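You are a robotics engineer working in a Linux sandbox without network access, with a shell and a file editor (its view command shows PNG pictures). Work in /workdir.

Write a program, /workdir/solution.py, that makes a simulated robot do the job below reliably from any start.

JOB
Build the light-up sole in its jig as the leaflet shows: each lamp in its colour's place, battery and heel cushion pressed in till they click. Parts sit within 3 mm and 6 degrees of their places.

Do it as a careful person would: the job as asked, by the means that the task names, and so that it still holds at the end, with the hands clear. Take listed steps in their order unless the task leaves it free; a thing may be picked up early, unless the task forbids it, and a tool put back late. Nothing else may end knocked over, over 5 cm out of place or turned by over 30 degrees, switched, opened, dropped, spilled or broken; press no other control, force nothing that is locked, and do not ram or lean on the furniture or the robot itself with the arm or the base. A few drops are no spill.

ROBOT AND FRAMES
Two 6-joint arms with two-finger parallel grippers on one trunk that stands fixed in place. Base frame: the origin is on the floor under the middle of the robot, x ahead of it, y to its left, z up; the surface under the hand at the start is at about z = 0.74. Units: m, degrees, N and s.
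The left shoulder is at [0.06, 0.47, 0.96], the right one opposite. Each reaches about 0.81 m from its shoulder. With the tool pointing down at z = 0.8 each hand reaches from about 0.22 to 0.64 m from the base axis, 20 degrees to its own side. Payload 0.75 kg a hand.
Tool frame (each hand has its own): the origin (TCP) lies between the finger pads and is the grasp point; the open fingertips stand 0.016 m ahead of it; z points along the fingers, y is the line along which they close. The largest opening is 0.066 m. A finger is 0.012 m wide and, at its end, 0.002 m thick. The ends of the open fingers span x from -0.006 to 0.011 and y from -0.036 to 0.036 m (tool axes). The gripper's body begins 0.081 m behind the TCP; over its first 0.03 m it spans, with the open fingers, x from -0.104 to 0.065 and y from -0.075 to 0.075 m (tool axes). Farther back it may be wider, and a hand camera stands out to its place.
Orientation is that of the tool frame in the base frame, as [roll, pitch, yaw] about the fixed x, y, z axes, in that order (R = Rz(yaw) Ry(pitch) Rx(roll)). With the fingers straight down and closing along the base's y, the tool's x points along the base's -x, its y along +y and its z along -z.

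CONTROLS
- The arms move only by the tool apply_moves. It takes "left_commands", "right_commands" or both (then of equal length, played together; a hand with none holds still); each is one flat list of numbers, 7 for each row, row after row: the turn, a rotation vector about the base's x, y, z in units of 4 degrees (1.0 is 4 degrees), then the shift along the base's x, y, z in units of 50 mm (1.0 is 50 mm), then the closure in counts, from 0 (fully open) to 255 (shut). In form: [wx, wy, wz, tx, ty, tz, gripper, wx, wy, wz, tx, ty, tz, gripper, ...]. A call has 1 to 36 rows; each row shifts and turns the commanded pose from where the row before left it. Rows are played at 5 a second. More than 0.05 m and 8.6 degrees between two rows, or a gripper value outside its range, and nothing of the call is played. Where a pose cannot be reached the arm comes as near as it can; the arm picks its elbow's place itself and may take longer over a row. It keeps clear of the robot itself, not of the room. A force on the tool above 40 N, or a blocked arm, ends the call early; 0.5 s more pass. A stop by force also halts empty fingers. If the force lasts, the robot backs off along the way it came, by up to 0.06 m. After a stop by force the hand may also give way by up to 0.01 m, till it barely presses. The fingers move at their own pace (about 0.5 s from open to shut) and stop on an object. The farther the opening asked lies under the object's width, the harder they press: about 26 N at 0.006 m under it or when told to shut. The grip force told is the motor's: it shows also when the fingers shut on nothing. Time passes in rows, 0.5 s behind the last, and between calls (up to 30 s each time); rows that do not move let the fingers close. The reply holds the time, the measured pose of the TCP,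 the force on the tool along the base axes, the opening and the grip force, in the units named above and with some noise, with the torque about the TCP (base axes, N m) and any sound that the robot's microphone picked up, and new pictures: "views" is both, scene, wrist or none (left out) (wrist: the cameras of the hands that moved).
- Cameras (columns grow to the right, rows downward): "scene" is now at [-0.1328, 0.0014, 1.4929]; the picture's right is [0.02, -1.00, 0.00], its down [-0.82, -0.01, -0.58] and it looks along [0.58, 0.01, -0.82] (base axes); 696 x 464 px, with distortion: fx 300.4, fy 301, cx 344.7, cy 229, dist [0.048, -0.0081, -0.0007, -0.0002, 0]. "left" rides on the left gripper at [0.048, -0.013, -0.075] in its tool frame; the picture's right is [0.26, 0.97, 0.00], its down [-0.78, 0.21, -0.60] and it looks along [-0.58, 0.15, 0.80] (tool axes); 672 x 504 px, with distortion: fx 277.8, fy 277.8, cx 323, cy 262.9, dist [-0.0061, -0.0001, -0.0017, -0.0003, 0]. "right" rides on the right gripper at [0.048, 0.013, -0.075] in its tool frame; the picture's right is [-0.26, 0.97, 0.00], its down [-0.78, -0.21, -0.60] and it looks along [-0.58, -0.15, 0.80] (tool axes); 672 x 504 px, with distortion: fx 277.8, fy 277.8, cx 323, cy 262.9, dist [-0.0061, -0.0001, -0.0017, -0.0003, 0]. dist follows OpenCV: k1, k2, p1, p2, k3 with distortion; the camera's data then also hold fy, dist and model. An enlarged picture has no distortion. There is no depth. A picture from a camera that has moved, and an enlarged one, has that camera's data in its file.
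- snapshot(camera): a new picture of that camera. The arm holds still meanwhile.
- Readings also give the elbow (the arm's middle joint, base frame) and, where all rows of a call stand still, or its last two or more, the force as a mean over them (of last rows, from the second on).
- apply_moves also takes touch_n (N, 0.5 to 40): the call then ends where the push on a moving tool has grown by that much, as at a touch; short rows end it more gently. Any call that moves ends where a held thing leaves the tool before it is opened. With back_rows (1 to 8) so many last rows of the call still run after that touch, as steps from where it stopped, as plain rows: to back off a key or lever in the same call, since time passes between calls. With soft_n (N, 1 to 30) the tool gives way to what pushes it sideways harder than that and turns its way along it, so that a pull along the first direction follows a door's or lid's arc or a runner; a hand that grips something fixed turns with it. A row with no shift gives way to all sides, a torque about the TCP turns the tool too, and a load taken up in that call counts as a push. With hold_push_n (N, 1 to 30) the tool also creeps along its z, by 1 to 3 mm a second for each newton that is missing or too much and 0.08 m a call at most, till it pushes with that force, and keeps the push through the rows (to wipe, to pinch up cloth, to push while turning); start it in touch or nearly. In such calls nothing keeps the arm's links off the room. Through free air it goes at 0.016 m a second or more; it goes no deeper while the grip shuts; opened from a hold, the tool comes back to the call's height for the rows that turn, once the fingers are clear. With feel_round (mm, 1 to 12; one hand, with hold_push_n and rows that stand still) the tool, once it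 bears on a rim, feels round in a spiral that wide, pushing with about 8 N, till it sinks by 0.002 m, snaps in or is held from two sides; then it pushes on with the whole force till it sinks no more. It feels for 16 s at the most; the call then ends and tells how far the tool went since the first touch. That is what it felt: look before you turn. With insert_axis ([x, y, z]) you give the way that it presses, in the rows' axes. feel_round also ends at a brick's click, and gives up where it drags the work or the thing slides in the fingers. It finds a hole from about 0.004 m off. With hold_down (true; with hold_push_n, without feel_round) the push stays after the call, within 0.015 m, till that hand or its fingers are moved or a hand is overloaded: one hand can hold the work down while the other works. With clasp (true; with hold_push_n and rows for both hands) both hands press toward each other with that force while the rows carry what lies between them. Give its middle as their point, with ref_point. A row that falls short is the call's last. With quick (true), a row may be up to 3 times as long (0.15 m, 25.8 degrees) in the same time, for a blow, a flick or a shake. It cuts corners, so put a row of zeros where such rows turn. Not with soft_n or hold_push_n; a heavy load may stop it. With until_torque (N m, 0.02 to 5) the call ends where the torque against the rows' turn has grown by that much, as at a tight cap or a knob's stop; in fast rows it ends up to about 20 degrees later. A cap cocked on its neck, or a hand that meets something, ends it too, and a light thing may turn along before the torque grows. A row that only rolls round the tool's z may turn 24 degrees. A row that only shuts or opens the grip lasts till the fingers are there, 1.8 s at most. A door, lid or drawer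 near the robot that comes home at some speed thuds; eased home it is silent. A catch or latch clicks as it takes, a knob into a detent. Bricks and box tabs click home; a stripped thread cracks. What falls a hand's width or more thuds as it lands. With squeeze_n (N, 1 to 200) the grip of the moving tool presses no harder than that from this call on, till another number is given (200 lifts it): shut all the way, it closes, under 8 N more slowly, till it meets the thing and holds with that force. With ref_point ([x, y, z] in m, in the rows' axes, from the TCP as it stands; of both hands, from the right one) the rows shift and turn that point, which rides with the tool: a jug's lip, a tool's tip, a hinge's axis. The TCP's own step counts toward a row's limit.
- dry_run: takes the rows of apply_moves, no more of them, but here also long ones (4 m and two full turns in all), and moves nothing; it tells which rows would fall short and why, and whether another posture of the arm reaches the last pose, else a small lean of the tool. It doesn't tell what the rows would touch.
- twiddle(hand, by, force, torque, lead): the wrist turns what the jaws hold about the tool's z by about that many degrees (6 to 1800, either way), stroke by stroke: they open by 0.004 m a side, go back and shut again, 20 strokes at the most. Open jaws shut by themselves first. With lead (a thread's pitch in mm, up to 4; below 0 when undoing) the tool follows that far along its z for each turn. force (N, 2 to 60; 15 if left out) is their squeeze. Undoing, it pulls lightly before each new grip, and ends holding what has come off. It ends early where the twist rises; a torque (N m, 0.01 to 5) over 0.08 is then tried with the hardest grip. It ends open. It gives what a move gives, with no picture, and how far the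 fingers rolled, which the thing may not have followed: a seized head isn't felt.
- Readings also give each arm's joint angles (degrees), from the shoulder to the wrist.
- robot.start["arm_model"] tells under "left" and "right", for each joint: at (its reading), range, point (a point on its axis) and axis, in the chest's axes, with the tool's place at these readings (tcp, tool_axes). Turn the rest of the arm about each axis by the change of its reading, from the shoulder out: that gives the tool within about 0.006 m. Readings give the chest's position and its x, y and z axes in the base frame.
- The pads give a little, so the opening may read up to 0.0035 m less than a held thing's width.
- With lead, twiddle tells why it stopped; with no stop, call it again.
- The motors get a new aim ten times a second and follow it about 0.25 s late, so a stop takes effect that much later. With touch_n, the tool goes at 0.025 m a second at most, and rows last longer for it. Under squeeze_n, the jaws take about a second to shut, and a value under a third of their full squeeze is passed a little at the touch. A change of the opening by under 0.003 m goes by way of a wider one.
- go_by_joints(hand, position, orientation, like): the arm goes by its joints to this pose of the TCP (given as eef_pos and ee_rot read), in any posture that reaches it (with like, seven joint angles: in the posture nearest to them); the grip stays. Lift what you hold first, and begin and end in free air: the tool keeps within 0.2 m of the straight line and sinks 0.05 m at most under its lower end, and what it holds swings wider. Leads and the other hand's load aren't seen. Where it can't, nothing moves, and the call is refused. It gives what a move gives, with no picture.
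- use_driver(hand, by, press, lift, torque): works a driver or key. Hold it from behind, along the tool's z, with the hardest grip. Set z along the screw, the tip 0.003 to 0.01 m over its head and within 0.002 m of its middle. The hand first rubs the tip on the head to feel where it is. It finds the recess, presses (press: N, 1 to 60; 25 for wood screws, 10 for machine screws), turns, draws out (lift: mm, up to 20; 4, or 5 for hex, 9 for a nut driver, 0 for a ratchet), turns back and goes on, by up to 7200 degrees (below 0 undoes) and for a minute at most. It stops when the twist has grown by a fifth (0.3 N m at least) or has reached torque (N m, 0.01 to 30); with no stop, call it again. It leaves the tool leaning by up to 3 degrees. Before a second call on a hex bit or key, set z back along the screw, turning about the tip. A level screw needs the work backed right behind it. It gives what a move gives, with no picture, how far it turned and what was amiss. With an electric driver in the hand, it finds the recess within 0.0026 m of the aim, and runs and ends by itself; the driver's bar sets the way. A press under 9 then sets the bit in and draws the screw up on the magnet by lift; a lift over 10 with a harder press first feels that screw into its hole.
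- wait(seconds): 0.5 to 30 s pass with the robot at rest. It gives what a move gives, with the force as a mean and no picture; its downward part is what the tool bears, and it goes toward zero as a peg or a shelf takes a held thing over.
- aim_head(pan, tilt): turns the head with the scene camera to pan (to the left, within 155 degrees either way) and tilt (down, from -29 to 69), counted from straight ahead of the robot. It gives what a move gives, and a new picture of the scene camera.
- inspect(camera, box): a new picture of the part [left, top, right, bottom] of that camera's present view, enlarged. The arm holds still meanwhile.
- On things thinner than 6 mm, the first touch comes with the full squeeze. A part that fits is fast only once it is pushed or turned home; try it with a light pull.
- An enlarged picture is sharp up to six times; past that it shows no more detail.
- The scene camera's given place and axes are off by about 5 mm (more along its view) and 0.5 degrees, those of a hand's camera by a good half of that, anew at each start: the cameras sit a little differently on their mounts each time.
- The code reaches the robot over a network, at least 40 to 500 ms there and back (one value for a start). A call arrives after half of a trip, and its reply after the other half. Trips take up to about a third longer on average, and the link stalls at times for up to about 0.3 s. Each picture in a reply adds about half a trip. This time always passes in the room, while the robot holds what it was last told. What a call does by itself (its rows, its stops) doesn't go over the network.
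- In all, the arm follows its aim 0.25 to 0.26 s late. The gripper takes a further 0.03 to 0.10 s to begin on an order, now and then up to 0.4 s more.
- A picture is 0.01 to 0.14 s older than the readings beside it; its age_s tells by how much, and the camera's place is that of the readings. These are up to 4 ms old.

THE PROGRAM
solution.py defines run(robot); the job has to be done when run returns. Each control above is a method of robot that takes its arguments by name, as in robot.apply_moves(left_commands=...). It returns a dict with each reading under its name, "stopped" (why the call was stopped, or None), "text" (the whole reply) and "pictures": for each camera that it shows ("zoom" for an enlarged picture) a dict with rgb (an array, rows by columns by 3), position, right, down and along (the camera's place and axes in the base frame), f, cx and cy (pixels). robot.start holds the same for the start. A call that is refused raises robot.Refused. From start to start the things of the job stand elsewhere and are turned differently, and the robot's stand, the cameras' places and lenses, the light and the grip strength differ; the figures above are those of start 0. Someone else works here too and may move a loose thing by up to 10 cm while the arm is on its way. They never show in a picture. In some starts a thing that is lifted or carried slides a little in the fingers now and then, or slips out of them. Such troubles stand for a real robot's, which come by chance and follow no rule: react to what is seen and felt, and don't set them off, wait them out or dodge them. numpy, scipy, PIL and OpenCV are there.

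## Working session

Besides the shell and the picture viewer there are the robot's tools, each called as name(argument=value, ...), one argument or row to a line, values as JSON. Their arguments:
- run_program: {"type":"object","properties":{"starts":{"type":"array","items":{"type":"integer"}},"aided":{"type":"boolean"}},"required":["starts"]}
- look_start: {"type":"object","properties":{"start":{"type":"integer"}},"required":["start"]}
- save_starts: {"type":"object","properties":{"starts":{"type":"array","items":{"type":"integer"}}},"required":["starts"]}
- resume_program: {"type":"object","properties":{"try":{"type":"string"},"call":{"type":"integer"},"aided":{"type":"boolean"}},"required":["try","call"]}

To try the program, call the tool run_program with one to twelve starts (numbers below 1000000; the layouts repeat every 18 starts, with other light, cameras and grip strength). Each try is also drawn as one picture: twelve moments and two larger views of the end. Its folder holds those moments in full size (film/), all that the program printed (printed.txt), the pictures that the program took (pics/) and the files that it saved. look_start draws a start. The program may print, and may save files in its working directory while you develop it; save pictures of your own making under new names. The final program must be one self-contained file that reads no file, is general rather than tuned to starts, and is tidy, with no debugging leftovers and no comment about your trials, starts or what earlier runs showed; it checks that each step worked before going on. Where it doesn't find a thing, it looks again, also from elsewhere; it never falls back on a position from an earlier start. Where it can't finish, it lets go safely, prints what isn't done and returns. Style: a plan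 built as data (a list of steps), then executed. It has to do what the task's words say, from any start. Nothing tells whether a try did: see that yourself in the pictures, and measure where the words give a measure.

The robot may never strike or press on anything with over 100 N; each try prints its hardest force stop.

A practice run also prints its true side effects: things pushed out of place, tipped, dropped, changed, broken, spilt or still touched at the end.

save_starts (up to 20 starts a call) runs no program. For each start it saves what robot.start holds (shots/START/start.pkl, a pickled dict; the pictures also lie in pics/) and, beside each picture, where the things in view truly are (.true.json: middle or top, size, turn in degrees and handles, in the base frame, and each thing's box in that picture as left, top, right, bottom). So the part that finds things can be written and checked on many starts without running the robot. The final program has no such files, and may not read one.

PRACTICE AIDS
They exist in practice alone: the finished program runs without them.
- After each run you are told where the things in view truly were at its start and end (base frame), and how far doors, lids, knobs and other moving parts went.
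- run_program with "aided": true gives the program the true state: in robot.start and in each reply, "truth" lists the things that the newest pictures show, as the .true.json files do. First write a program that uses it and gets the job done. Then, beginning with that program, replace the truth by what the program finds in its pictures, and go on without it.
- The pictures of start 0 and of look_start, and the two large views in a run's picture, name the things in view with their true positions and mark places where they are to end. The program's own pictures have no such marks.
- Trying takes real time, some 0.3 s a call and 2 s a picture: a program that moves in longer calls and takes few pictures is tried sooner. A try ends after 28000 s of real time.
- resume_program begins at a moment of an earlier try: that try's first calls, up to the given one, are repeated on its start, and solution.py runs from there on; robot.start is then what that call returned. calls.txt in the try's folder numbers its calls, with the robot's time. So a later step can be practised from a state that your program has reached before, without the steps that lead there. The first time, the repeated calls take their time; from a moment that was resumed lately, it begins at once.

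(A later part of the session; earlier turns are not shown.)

```bash
cd /workdir && ls && ls src dev && wc -l src/*.py && cat src/10_geometry.py src/20_things.py
```

```text
dev
pics
runs
shots
solution.py
src
start0
dev:
ba_sole.py
build.py
cal.pkl
cal_pnp.py
e1.py
e2.py
e3.py
e4.py
e5.py
e6.py
ed.py
explib.py
hook.py
lib.py
mont.py
sole_m.npy
summ.py
t1.py
t10.py
t11.py
t12.py
t13.py
t14.py
t15.py
t16.py
t17.py
t18.py
t19.py
t2.py
t3.py
t4.py
t5.py
t6.py
t7.py
t8.py
t9.py
v.py
vis0.py
x1.py
x2.py
x3.py
x4.py
x5.py
x6.py
x7.py

src:
10_geometry.py
20_things.py
30_arm.py
40_vision.py
50_bench.py
60_planner.py
70_job.py
  128 src/10_geometry.py
  105 src/20_things.py
  330 src/30_arm.py
  323 src/40_vision.py
  154 src/50_bench.py
  180 src/60_planner.py
  353 src/70_job.py
 1573 total
"""Builds the light-up sole in its jig.

The scene camera finds the jig and the loose parts. Each arm first learns its own joint errors by
looking at the outsole. Every step of PLAN then picks a part, measures it in the fingers against the
outsole, sets it in and checks by camera that it sits. Lengths are in mm, angles in degrees, and a
pose is a 4 x 4 matrix.
"""
import contextlib
import copy
import itertools
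import math
from collections import Counter, namedtuple
from dataclasses import dataclass

import cv2
import numpy as np
from numpy.linalg import inv, norm
from scipy.interpolate import CubicSpline
from scipy.ndimage import gaussian_filter1d
from scipy.optimize import least_squares
from scipy.spatial.transform import Rotation


class Setback(Exception):
    """An attempt went wrong; looking again and trying anew may mend it."""


# ---------------------------------------------------------------------------------------- geometry

def turn(axis, degrees):
    i, j = {'x': (1, 2), 'y': (2, 0), 'z': (0, 1)}[axis]
    pose = np.eye(4)
    pose[i, i] = pose[j, j] = math.cos(math.radians(degrees))
    pose[j, i] = math.sin(math.radians(degrees))
    pose[i, j] = -pose[j, i]
    return pose


def shift(x=0.0, y=0.0, z=0.0):
    pose = np.eye(4)
    pose[:3, 3] = x, y, z
    return pose


def nudge(change):
    """The pose made of a shift (first three numbers) and a rotation vector (last three)."""
    pose = shift(*change[:3])
    pose[:3, :3] = cv2.Rodrigues(np.radians(np.asarray(change[3:], float)))[0]
    return pose


def gap(start, end):
    """The shift and the rotation vector that lead from one pose to another, in the outer axes."""
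    twist = Rotation.from_matrix(end[:3, :3] @ start[:3, :3].T).as_rotvec(degrees=True)
    return np.r_[end[:3, 3] - start[:3, 3], twist]


def put(pose, points):
    return np.asarray(points, float) @ pose[:3, :3].T + pose[:3, 3]


def yaw_of(pose):
    return math.degrees(math.atan2(pose[1, 0], pose[0, 0]))


def lean_of(pose):
    return math.degrees(math.acos(np.clip(pose[2, 2], -1, 1)))


def level(pose, z):
    """The pose set upright at the given height."""
    return shift(pose[0, 3], pose[1, 3], z) @ turn('z', yaw_of(pose))


def wrap(degrees, period=360):
    return (degrees + period / 2) % period - period / 2


def crossing(first, second):
    """The point of the second line that is nearest to the first; each is given by two points."""
    ways = np.column_stack([first[1] - first[0], second[0] - second[1]])
    return second[0] - ways[:, 1] * np.linalg.lstsq(ways, second[0] - first[0], rcond=None)[0][1]


def at_height(outline, z):
    return np.c_[outline, np.full(len(outline), float(z))]


def circle(diameter, corners=32):
    angles = np.linspace(0, 2 * np.pi, corners, endpoint=False)
    return diameter / 2 * np.c_[np.cos(angles), np.sin(angles)]


def oblong(length, width, radius):
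    """A rectangle whose corners are rounded off in three facets, anticlockwise."""
    angles = np.radians([90 * corner + 30 * facet for corner in range(4) for facet in range(4)])
    sides = np.repeat([(1, 1), (-1, 1), (-1, -1), (1, -1)], 4, axis=0)
    return sides * (length / 2 - radius, width / 2 - radius) + radius * np.c_[np.cos(angles), np.sin(angles)]


def smooth(knots, count=128):
    curve = CubicSpline(np.arange(len(knots) + 1), knots + knots[:1], bc_type='periodic')
    return curve(np.linspace(0, len(knots), count, endpoint=False))


def inset(outline, by):
    ahead = np.roll(outline, -1, axis=0) - np.roll(outline, 1, axis=0)
    return outline + by * ahead[:, ::-1] * (-1, 1) / norm(ahead, axis=1, keepdims=True)


def block(xs, ys, zs):
    return np.array(list(itertools.product(xs, ys, zs)), float)


def trace(corners, spacing, closed=True):
    """Evenly spaced points along a line of corners, and the line's direction at each."""
    corners = np.vstack([corners, corners[:1]]) if closed else np.asarray(corners, float)
    legs = np.diff(corners, axis=0)
    lengths = np.maximum(norm(legs, axis=1), 1e-9)
    ends = np.cumsum(lengths)
    way = np.arange(spacing / 2, ends[-1], spacing)
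    leg = np.searchsorted(ends, way)
    directions = legs[leg] / lengths[leg, None]
    return corners[leg + 1] - directions * (ends[leg] - way)[:, None], directions


def join(edges):
    return tuple(np.vstack(column) for column in zip(*edges))


# ------------------------------------------------------------------------- the things, and the plan

TABLE_Z = 740.0
SOLE_Z = 762.0  # the outsole's top face, which also carries the sole's axes: x to the toe, z up

OUTSOLE = smooth([
    (106.5, 0), (106.8, 8.8), (103.8, 17.9), (96.5, 26.9), (83.9, 35.2), (65.1, 41.4), (40.6, 43.0),
    (15.9, 39.5), (-3.7, 35.3), (-20.3, 33.6), (-38.4, 33.7), (-60.1, 34.0), (-82.3, 31.6), (-96.7, 25.0),
    (-103.3, 16.6), (-106.3, 8.2), (-107.0, 0), (-106.1, -8.2), (-102.9, -16.5), (-96.1, -24.8),
    (-81.7, -31.4), (-60.3, -34.1), (-39.7, -35.0), (-21.8, -36.7), (-3.7, -39.4), (17.3, -42.3),
    (40.5, -42.8), (61.6, -39.2), (78.5, -33.0), (90.9, -25.4), (99.1, -17.1), (104.0, -8.6)])
HEEL_HOLE = (-71.06, 0.42)
JIG_PINS = [(-110, -18.5), (-110, 20), (-9.5, -44.5), (-9.5, 42), (101.5, -24), (102, 31)]
ROUND = 10  # a round part is planned for in turns of this size

# Where the jaws may take a part: the place, the way the fingers lean, the width, how far down the
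# fingers reach, and how much less fit this grip is for setting the part in.
Grip = namedtuple('Grip', 'x y heading width depth risk', defaults=[0])


class Kind:
    """A sort of part: an upright prism with a bevelled top edge, its origin in the middle of its foot.

    repeat is a turn after which it looks the same.
    """

    def __init__(self, name, tint, outline, height, bevel, repeat, grips):
        self.name, self.tint, self.outline, self.height = name, tint, outline, height
        self.repeat, self.grips = repeat, grips
        self.top = at_height(inset(outline, bevel), height)
        self.corners = np.vstack([at_height(outline, 0), at_height(outline, height - bevel), self.top])
        self.radius = norm(outline, axis=1).max()

    def alike(self, pose):
        return [pose @ turn('z', yaw) for yaw in range(0, 360, self.repeat)]

    def above(self, height):
        """The corners of what shows of the part when it is sunk in up to this height."""
        return np.maximum(self.corners, (-math.inf, -math.inf, height))


def box_kind(name, tint, length, width, height, radius, bevel, depth, more_grips=()):
    grips = [Grip(0, 0, heading, across, reach, risk) for heading, across in ((0, width), (90, length))
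             for reach, risk in ((depth, across > 52), (min(depth - 1, 5.5), 4))]
    return Kind(name, tint, oblong(length, width, radius), height, bevel, 180, [*grips, *more_grips])


def round_kind(name, tint, diameter, height, bevel, depths):
    grips = [Grip(0, 0, 0, diameter, depth, 3 * rank) for rank, depth in enumerate(depths)]
    return Kind(name, tint, circle(diameter), height, bevel, ROUND, grips)


def ring_grip(bearing, side):
    """A grip with one finger in the midsole's heel hole: good for sliding it, not for lifting it."""
    x, y, _ = put(shift(*HEEL_HOLE) @ turn('z', bearing), (19.5, 2.5 * side, 0))
    return Grip(x, y, bearing + 90 * side, 21, 8)


MODULE = box_kind('flasher module', 'green', 42, 34, 10, radius=5, bevel=0.6, depth=5.5)
STIFFENER = box_kind('stiffener', 'grey', 58, 15, 14, radius=3, bevel=0.6, depth=8)
PAD = box_kind('forefoot pad', 'yellow', 48, 30, 14, radius=12, bevel=1, depth=8, more_grips=[
    Grip(0, 0, 75, 48, 8, 1), Grip(0, 0, 105, 48, 8, 1), Grip(0, 0, 45, 44.4, 8, 6), Grip(0, 0, 135, 44.4, 8, 6)])
BATTERY = box_kind('battery', 'grey', 24, 16, 11, radius=2, bevel=0.6, depth=6)
CUSHION = round_kind('heel cushion', 'red', 30.2, 10, bevel=2, depths=(6, 5))
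LAMPS = RED, GREEN, BLUE = [round_kind(f'{tint} lamp', tint, 14, 15, bevel=2.5, depths=(9.5, 7, 5.5))
                            for tint in ('red', 'green', 'blue')]
MIDSOLE = Kind('midsole', 'grey', inset(OUTSOLE, 4.9), 17, 0, 360, [
    Grip(x, 0, heading + skew, 58.5, 12, risk) for heading in (0, 180)
    for x, skew, risk in ((-48, 0, 0), (-58, 0, 0.2), (-68, 0, 1), (-70, -9, 3), (-70, 9, 3))])
RING_GRIPS = [ring_grip(bearing, side) for bearing in range(90, 271, 30) for side in (-1, 1)]

Part = namedtuple('Part', 'kind pose')


@dataclass(frozen=True, eq=False)
class Step:
    kind: Kind
    seat: tuple  # where the part's foot belongs, in the sole's axes
    rim: float = 0  # the height at which it begins to go in
    mouth: np.ndarray = None  # the outline of its pocket in the outsole
    base: Kind = None  # the part that it clicks into

    @property
    def depth(self):
        return self.rim - self.seat[2]


LAMP_MOUTH = circle(14.5)
PLAN = [
    Step(MODULE, (*HEEL_HOLE, -6), mouth=oblong(42.7, 34.7, 5.4)),
    Step(STIFFENER, (-11.16, -0.55, -6), mouth=oblong(58.7, 15.8, 3.4)),
    Step(PAD, (57.78, 1.46, -6), mouth=oblong(48.8, 30.8, 12.4)),
    Step(BATTERY, (*HEEL_HOLE, -1.8), rim=4, base=MODULE),
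    Step(BLUE, (-32.13, 22.61, -6), mouth=LAMP_MOUTH),
    Step(RED, (11.83, 27.38, -6), mouth=LAMP_MOUTH),
    Step(GREEN, (55.81, 31.67, -6), mouth=LAMP_MOUTH),
    Step(RED, (-32.16, -24.61, -6), mouth=LAMP_MOUTH),
    Step(GREEN, (11.81, -30.68, -6), mouth=LAMP_MOUTH),
    Step(BLUE, (55.78, -29.41, -6), mouth=LAMP_MOUTH),
    Step(MIDSOLE, (-0.5, 0, 0), rim=9),
    Step(CUSHION, (-71.56, 0.42, 12.5), rim=17, base=MIDSOLE),
]
KINDS = list(dict.fromkeys(step.kind for step in PLAN))
```

```bash
cd /workdir && cat src/30_arm.py
```

```text
# ---------------------------------------------------------------------------------------- the arms

UPPER_ARM, FOREARM, HAND, ELBOW_SET = 305.95, 299.86, 199.76, 11.236
JOINT_LOW = np.array([-173, -98, 16, -171, 10, -174])
JOINT_HIGH = np.array([173, 69.5, 168, 171, 122, 174])
FULL_OPENING = 66.0
TIP = np.array([3.5, 0, 16])  # the middle of the fingertips, in the tool's axes
TIP_HALF = 4.8
CARRY_Z = 792.0
STIFFNESS = np.radians([170, 120, 220, 16, 70, 15]) * 1000  # N mm a degree
# How far the joints come to rest from their aims: after turning down, after turning up, in a slow descent.
LAG = np.array([[0.19, 2.7, 0.65, 0.1, 0.2, 0.1], [-0.08, 0.4, 0.15, -0.1, -0.05, -0.1]])
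REST = np.array([0.05, 0.5, 0.38, 0, 0.07, 0])
ERROR_SPREAD = np.repeat([4, 8, 3, 0.3], [6, 3, 3, 3])


def reserve(joints):
    """How far the joints stay from the ends of their ranges."""
    return np.minimum(joints - JOINT_LOW, JOINT_HIGH - joints).min()


def tool_pointing(heading, tilt):
    """The tool with level jaws, its fingers leaning towards the heading and its camera on top."""
    return turn('z', heading) @ turn('y', -tilt) @ turn('x', 180)


def finger_section(opening, side, back):
    """The corners of a finger at some way back from its tip."""
    xs = TIP[0] - TIP_HALF - 0.36 * back, TIP[0] + TIP_HALF + 0.28 * back
    ys = side * (opening / 2 + 0.1 * back), side * (opening / 2 + 2.2 + 0.44 * back)
    return block(xs, ys, [TIP[2] - back])


def finger_edges(opening):
    """The outline of the fingertips, as the hand's camera sees it."""
    lines = np.array([[(11.8, 11, -2), (8.6, 3.7, 14.5)], [(7.3, 0, 16), (-0.2, 0, 16)], [(-1.8, 0.15, 14.5), (-8.4, 2, -4)]])
    return join(trace(((line + (0, opening / 2, 0)) * (1, side, 1))[::side], 1.0, closed=False)
                for side in (-1, 1) for line in lines)


def finger_bodies(opening):
    """Convex bodies that hold all that the hand's camera sees of the fingers."""
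    bodies = []
    for side in (-1, 1):
        bodies.append(np.vstack([finger_section(opening, side, back) for back in (0, 55)]))
        bodies.append(block((-26, 24), side * (opening / 2 + np.array([6, 60])), (-36, -56)))
    return bodies


GRIPPER_BODY = np.vstack([
    block(np.linspace(-28, 28, 5), np.linspace(-75, 75, 16), [-78]),
    block((40, 64), (-25, 0, 25), (-70, -100)),
    block((-50, -65, -80, -95), (-25, 0, 25), [-90]),
    block([-106], (-25, 0, 25), (-108, -140))])


def gripper_points(opening):
    backs = (0, 2, 4, 7, 10, 14, 18, 24, 32, 42, 54, 68)
    rings = [finger_section(opening, side, back) for side in (-1, 1) for back in backs]
    return np.vstack(rings + [(ring[:2] + ring[2:]) / 2 for ring in rings] + [GRIPPER_BODY])


class Link:
    """The robot, with its newest readings."""

    def __init__(self, robot):
        self.robot, self.readings = robot, robot.start
        self.clicks = 0

    def call(self, control, **arguments):
        try:
            reply = getattr(self.robot, control)(**arguments)
        except self.robot.Refused as refusal:
            raise Setback(f'{control} was refused: {refusal}') from refusal
        if 'left_eef_pos' in reply:
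            self.readings = reply
        self.clicks += any(word in str(reply.get('heard')) for word in ('click', 'snap'))
        return reply


class Arm:
    """One arm: its kinematics, corrected by what its camera has seen, and moves that allow for friction."""

    def __init__(self, link, side):
        self.link, self.side = link, side
        self.sign = -1 if side == 'left' else 1
        self.shoulder = np.array([60, -470 * self.sign, 960.0])
        self.errors = np.zeros(15)  # of the six joints, of the shoulder's place, of the camera's mount
        self.sightings = []  # (joint readings, the camera's true pose)
        start = link.readings
        self.mount = inv(self.read_pose()) @ camera_pose(start['pictures'][side])
        view, edges = View(start['pictures'][side], self.mount), finger_edges(self.opening)
        fit = fit_edges(view, 1 - np.clip(view.rgb[..., 2] / 160, 0, 1), lambda pose: edges, np.eye(4),
                        (3, 3, 3, 0.1, 0.1, 0.1), 8)
        self.tip_seen = put(inv(self.mount) @ fit.pose, TIP) if fit.share > 0.75 else None
        self.read = None, None  # the newest readings, and the joint angles worked out from them
        self.aim = self.joints.copy()
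        self.closure = 0.0
        self.in_step = False  # whether self.aim is just what the robot holds as its aim

    # ---- readings

    def reading(self, name):
        return np.array(self.link.readings[f'{self.side}_{name}'], float)

    @property
    def opening(self):
        return 1000 * float(self.reading('opening'))

    def read_pose(self):
        pose = shift(*1000 * self.reading('eef_pos'))
        pose[:3, :3] = Rotation.from_euler('xyz', self.reading('ee_rot'), degrees=True).as_matrix()
        return pose

    @property
    def joints(self):
        """The joint angles, made finer with the help of the tool's pose."""
        if self.read[0] is not self.link.readings:
            joints = np.delete(self.reading('joint angles'), 2)
            weights = np.repeat([1 / 0.1, 1 / 0.04], 3)
            system = np.vstack([self.jacobian(joints) * weights[:, None], np.eye(6) / 0.03])
            misfit = np.r_[gap(self.chain(joints), self.read_pose()) * weights, np.zeros(6)]
            self.read = self.link.readings, joints + np.linalg.lstsq(system, misfit, rcond=None)[0]
        return self.read[1]

    # ---- kinematics

    def chain(self, joints):
        waist, shoulder, elbow, roll, pitch, spin = joints
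        return (shift(*self.shoulder) @ turn('z', self.sign * waist) @ turn('y', shoulder + ELBOW_SET)
                @ shift(z=UPPER_ARM) @ turn('y', elbow - ELBOW_SET) @ shift(z=FOREARM)
                @ turn('z', self.sign * roll) @ turn('y', pitch) @ shift(z=HAND) @ turn('z', self.sign * spin))

    def jacobian(self, joints):
        here = self.chain(joints)
        return np.array([gap(here, self.chain(joints + step)) for step in np.eye(6) / 100]).T * 100

    def tool(self, joints=None, errors=None):
        """Where the tool truly is at these joint readings."""
        errors = self.errors if errors is None else errors
        return shift(*errors[6:9]) @ self.chain((self.joints if joints is None else joints) + errors[:6])

    def camera(self, joints=None, errors=None):
        errors = self.errors if errors is None else errors
        return self.tool(joints, errors) @ self.mount @ nudge(errors[9:])

    def solve(self, pose):
        """The joint readings at which the tool truly has this pose, whatever the joints' ranges."""
        x, y, z = pose[:3, 3] - HAND * pose[:3, 2] - self.shoulder - self.errors[6:9]
        reach = min(max(math.hypot(x, y, z), 50), UPPER_ARM + FOREARM - 0.01)
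        bend = math.degrees(math.acos((reach ** 2 - UPPER_ARM ** 2 - FOREARM ** 2) / (2 * UPPER_ARM * FOREARM)))
        rise = math.acos((reach ** 2 + UPPER_ARM ** 2 - FOREARM ** 2) / (2 * UPPER_ARM * reach))
        upper, waist = math.degrees(math.atan2(math.hypot(x, y), z) - rise), math.degrees(math.atan2(y, x))
        wrist = (turn('z', waist) @ turn('y', upper + bend)).T @ pose
        roll, spin = np.degrees([math.atan2(wrist[1, 2], wrist[0, 2]), math.atan2(wrist[2, 1], -wrist[2, 0])])
        return wrap(np.array([self.sign * waist, upper - ELBOW_SET, bend + ELBOW_SET,
                              self.sign * roll, lean_of(wrist), self.sign * spin]) - self.errors[:6])

    def nearest(self, pose, near):
        """The joint readings, within half a turn of those given, that lean the least from a pose."""
        joints = near + wrap(self.solve(pose) - near)
        if reserve(joints) >= 0:
            return joints
        return least_squares(lambda trial: gap(self.tool(trial), pose) * np.repeat([5, 1], 3),
                             np.clip(joints, JOINT_LOW, JOINT_HIGH), bounds=(JOINT_LOW, JOINT_HIGH), max_nfev=15).x

    def above(self, pose, height):
        return self.nearest(shift(z=height) @ pose, self.solve(pose))

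    def calibrate(self):
        """Fits the arm's errors to all sightings of the outsole."""
        def misfit(errors):
            rows = [gap(self.camera(joints, errors), seen) / np.repeat([0.4, 0.15], 3)
                    for joints, seen in self.sightings]
            if self.tip_seen is not None:
                rows.append((put(self.mount @ nudge(errors[9:]), self.tip_seen) - TIP) / 0.2)
            return np.concatenate(rows + [errors / ERROR_SPREAD])

        fit = least_squares(misfit, self.errors, loss='soft_l1', f_scale=2)
        self.errors = fit.x
        return fit.fun[:6 * len(self.sightings)].reshape(-1, 6)

    # ---- moves

    def send(self, aims):
        """Plays joint aims as rows, split up where they lie too far apart."""
        rows, start = [], self.aim
        for aim in aims:
            change = gap(self.chain(start), self.chain(aim))
            pieces = int(max(norm(change[:3]) / 46, norm(change[3:]) / 8)) + 1
            rows += [start + (aim - start) * (k + 1) / pieces for k in range(pieces)]
            start = aim
        for first in range(0, len(rows), 36):
            batch, commands = [self.aim] + rows[first:first + 36], []
            for before, aim in zip(batch, batch[1:]):
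                change = gap(self.chain(before), self.chain(aim))
                commands += [*change[3:] / 4, *change[:3] / 50, self.closure]
            reply = self.link.call('apply_moves', **{f'{self.side}_commands': list(map(float, commands))})
            self.aim = batch[-1]
            if reply['stopped']:
                self.aim, self.in_step = self.joints.copy(), False
                raise Setback(f'the {self.side} arm was {reply["stopped"]}')

    def follow(self, path):
        """Takes the joints along a path, leading each by its lag, and leaves them free of strain."""
        here, lag, aims = self.joints, LAG.mean(axis=0), []
        ways = np.zeros(6, int)
        for joints in path:
            moving = np.abs(joints - here) > 0.004
            ways = np.where(moving, np.sign(joints - here), ways).astype(int)
            lag = np.where(ways == 0, lag, LAG[(ways > 0).astype(int), range(6)])
            aims.append(joints - lag)
            here = joints
        self.send(aims + [aims[-1]] * 2 + [here - LAG.mean(axis=0)])

    def glide(self, pose, pace=20.0):
        """Moves the tool in a straight line, by at most pace a row."""
        start, goal = self.tool(), self.nearest(pose, self.joints)
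        change = gap(start, self.tool(goal))
        rows = int(max(norm(change[:3]) / pace, norm(change[3:]) / 6)) + 1
        path = []
        for share in np.arange(1, rows) / rows:
            between = self.joints + share * (goal - self.joints)
            astray = start[:3, 3] + share * change[:3] - self.tool(between)[:3, 3]
            between[:3] += np.linalg.solve(self.jacobian(between + self.errors[:6])[:3, :3], astray)
            path.append(between)
        self.follow(path + [goal])

    def steer(self, poses, pushes=0.0):
        """A slow descent through these poses, the fingertips pressing down with so many newtons."""
        aims, waist = [], self.joints[0]
        for pose, push in zip(poses, np.broadcast_to(pushes, len(poses))):
            joints = self.nearest(pose, self.joints)
            if norm(gap(self.tool(joints), pose)) > 4.5:
                raise Setback(f'the {self.side} arm cannot reach that far')
            tip = put(self.tool(joints), TIP)
            levers = np.array([tip[2] - put(self.tool(joints + step), TIP)[2] for step in np.degrees(np.eye(6)) / 1e4]) * 1e4
            aims.append(joints - REST + push * levers / STIFFNESS)
            aims[-1][0] += np.clip(3 * (joints[0] - waist), -0.12, 0.12)
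        self.send(aims)

    def swing(self, start, goal, points):
        """A path by the joints, raised wherever one of the tool's points would dip too low."""
        steps = int((np.abs(goal - start) / (3.5, 3.5, 3.5, 6, 6, 7.5)).max()) + 1
        floor = min(CARRY_Z, *(put(self.tool(joints), points)[:, 2].min() for joints in (start, goal)))
        path = []
        for share in np.arange(1, steps) / steps:
            joints = start + share * (goal - start)
            for _ in range(3):
                lowest = min(put(self.tool(joints), points), key=lambda point: point[2])
                joints[1] -= math.degrees(max(floor - lowest[2], 0) / norm((lowest - self.shoulder)[:2]))
            path.append(joints)
        return path + [goal]

    def travel(self, goal, terrain, load=np.zeros((0, 3))):
        """Goes to these joint angles over the things on the table; load is what the jaws hold."""
        points = np.vstack([gripper_points(self.opening), load])
        drawn_in = [np.array([joints[0], 5, 100, 0, 65, joints[5]]) for joints in (self.joints, goal)]
        for stops in ([self.joints, goal], [self.joints, *drawn_in, goal]):
            path = [joints for leg in zip(stops, stops[1:]) for joints in self.swing(*leg, points)]
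            if all(terrain.clearance(put(self.tool(joints), points), 'roomy') > 0 for joints in path[1:-2]):
                break
        self.follow(path)

    def set_jaws(self, opening):
        self.closure = float(np.clip(255 * (1 - opening / FULL_OPENING), 0, 255))
        self.send([self.aim] * 3)

    def get_in_step(self):
        """Tells the robot an aim outright, so that rows count from a known pose. Needs free air."""
        aim = self.joints - LAG.mean(axis=0)
        pose = self.chain(aim)
        self.link.call('go_by_joints', hand=self.side, position=list(pose[:3, 3] / 1000),
                       orientation=list(Rotation.from_matrix(pose[:3, :3]).as_euler('xyz', degrees=True)),
                       like=list(np.insert(aim, 2, 0)))
        self.aim, self.in_step = aim, True

    # ---- the hand's camera

    def look(self, at=None):
        """A picture from the hand, enlarged on the given points if there are any."""
        picture = self.link.robot.start['pictures'][self.side]
        if at is None:
            picture = self.link.call('snapshot', camera=self.side)['pictures'][self.side]
        else:
            box = View(picture, self.camera()).box_round(at)
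            picture = self.link.call('inspect', camera=self.side, box=box)['pictures']['zoom']
        return View(picture, self.camera()).without(put(self.tool(), body) for body in finger_bodies(self.opening))


class Descent:
    """Lowers something that rides with the tool towards a pose, and learns from each step how to aim."""

    MOST_TRIM = np.array([10, 10, 4, 0, 0, 4])

    def __init__(self, arm, rider, goal):
        self.arm, self.rider, self.goal = arm, rider, goal
        self.trim = np.zeros(6)
        lever = goal[:3, 3] - arm.shoulder
        self.arc = -lever[:2] * lever[2] / (lever[:2] @ lever[:2])  # how the shoulder's give carries it sideways

    def miss(self):
        return gap(self.goal, self.arm.tool() @ self.rider)

    def tool_at(self, offset):
        pose = turn('z', self.trim[5]) @ self.goal
        pose[:3, 3] = self.goal[:3, 3] + self.trim[:3] + offset
        return pose @ inv(self.rider)

    def rise(self, height, pace=20.0):
        self.arm.glide(self.tool_at((0, 0, height)), pace)

    def sink(self, height, pace=2.0):
        """Goes down through free air to this height over the goal."""
        start = self.miss()[2]
        heights = np.linspace(start, height, int(abs(start - height) / pace) + 2)[1:]
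        self.arm.steer([self.tool_at((0, 0, z)) for z in heights])
        miss = self.miss()
        astray = np.r_[miss[:2] - self.arc * (miss[2] - height), (miss[2] - height) / 2, 0, 0, miss[5]]
        self.trim = np.clip(self.trim - 0.5 * astray, -self.MOST_TRIM, self.MOST_TRIM)
        note('    sink', height, miss, self.arm.joints - self.arm.aim)
        return miss

    def bear(self, offsets, pushes):
        """Goes through these offsets from the goal while pressing down lightly."""
        self.arm.steer([self.tool_at(offset) for offset in offsets], pushes)
        note('    bear', np.max(pushes), self.miss(), self.arm.reading('force'))
        return self.miss()
```

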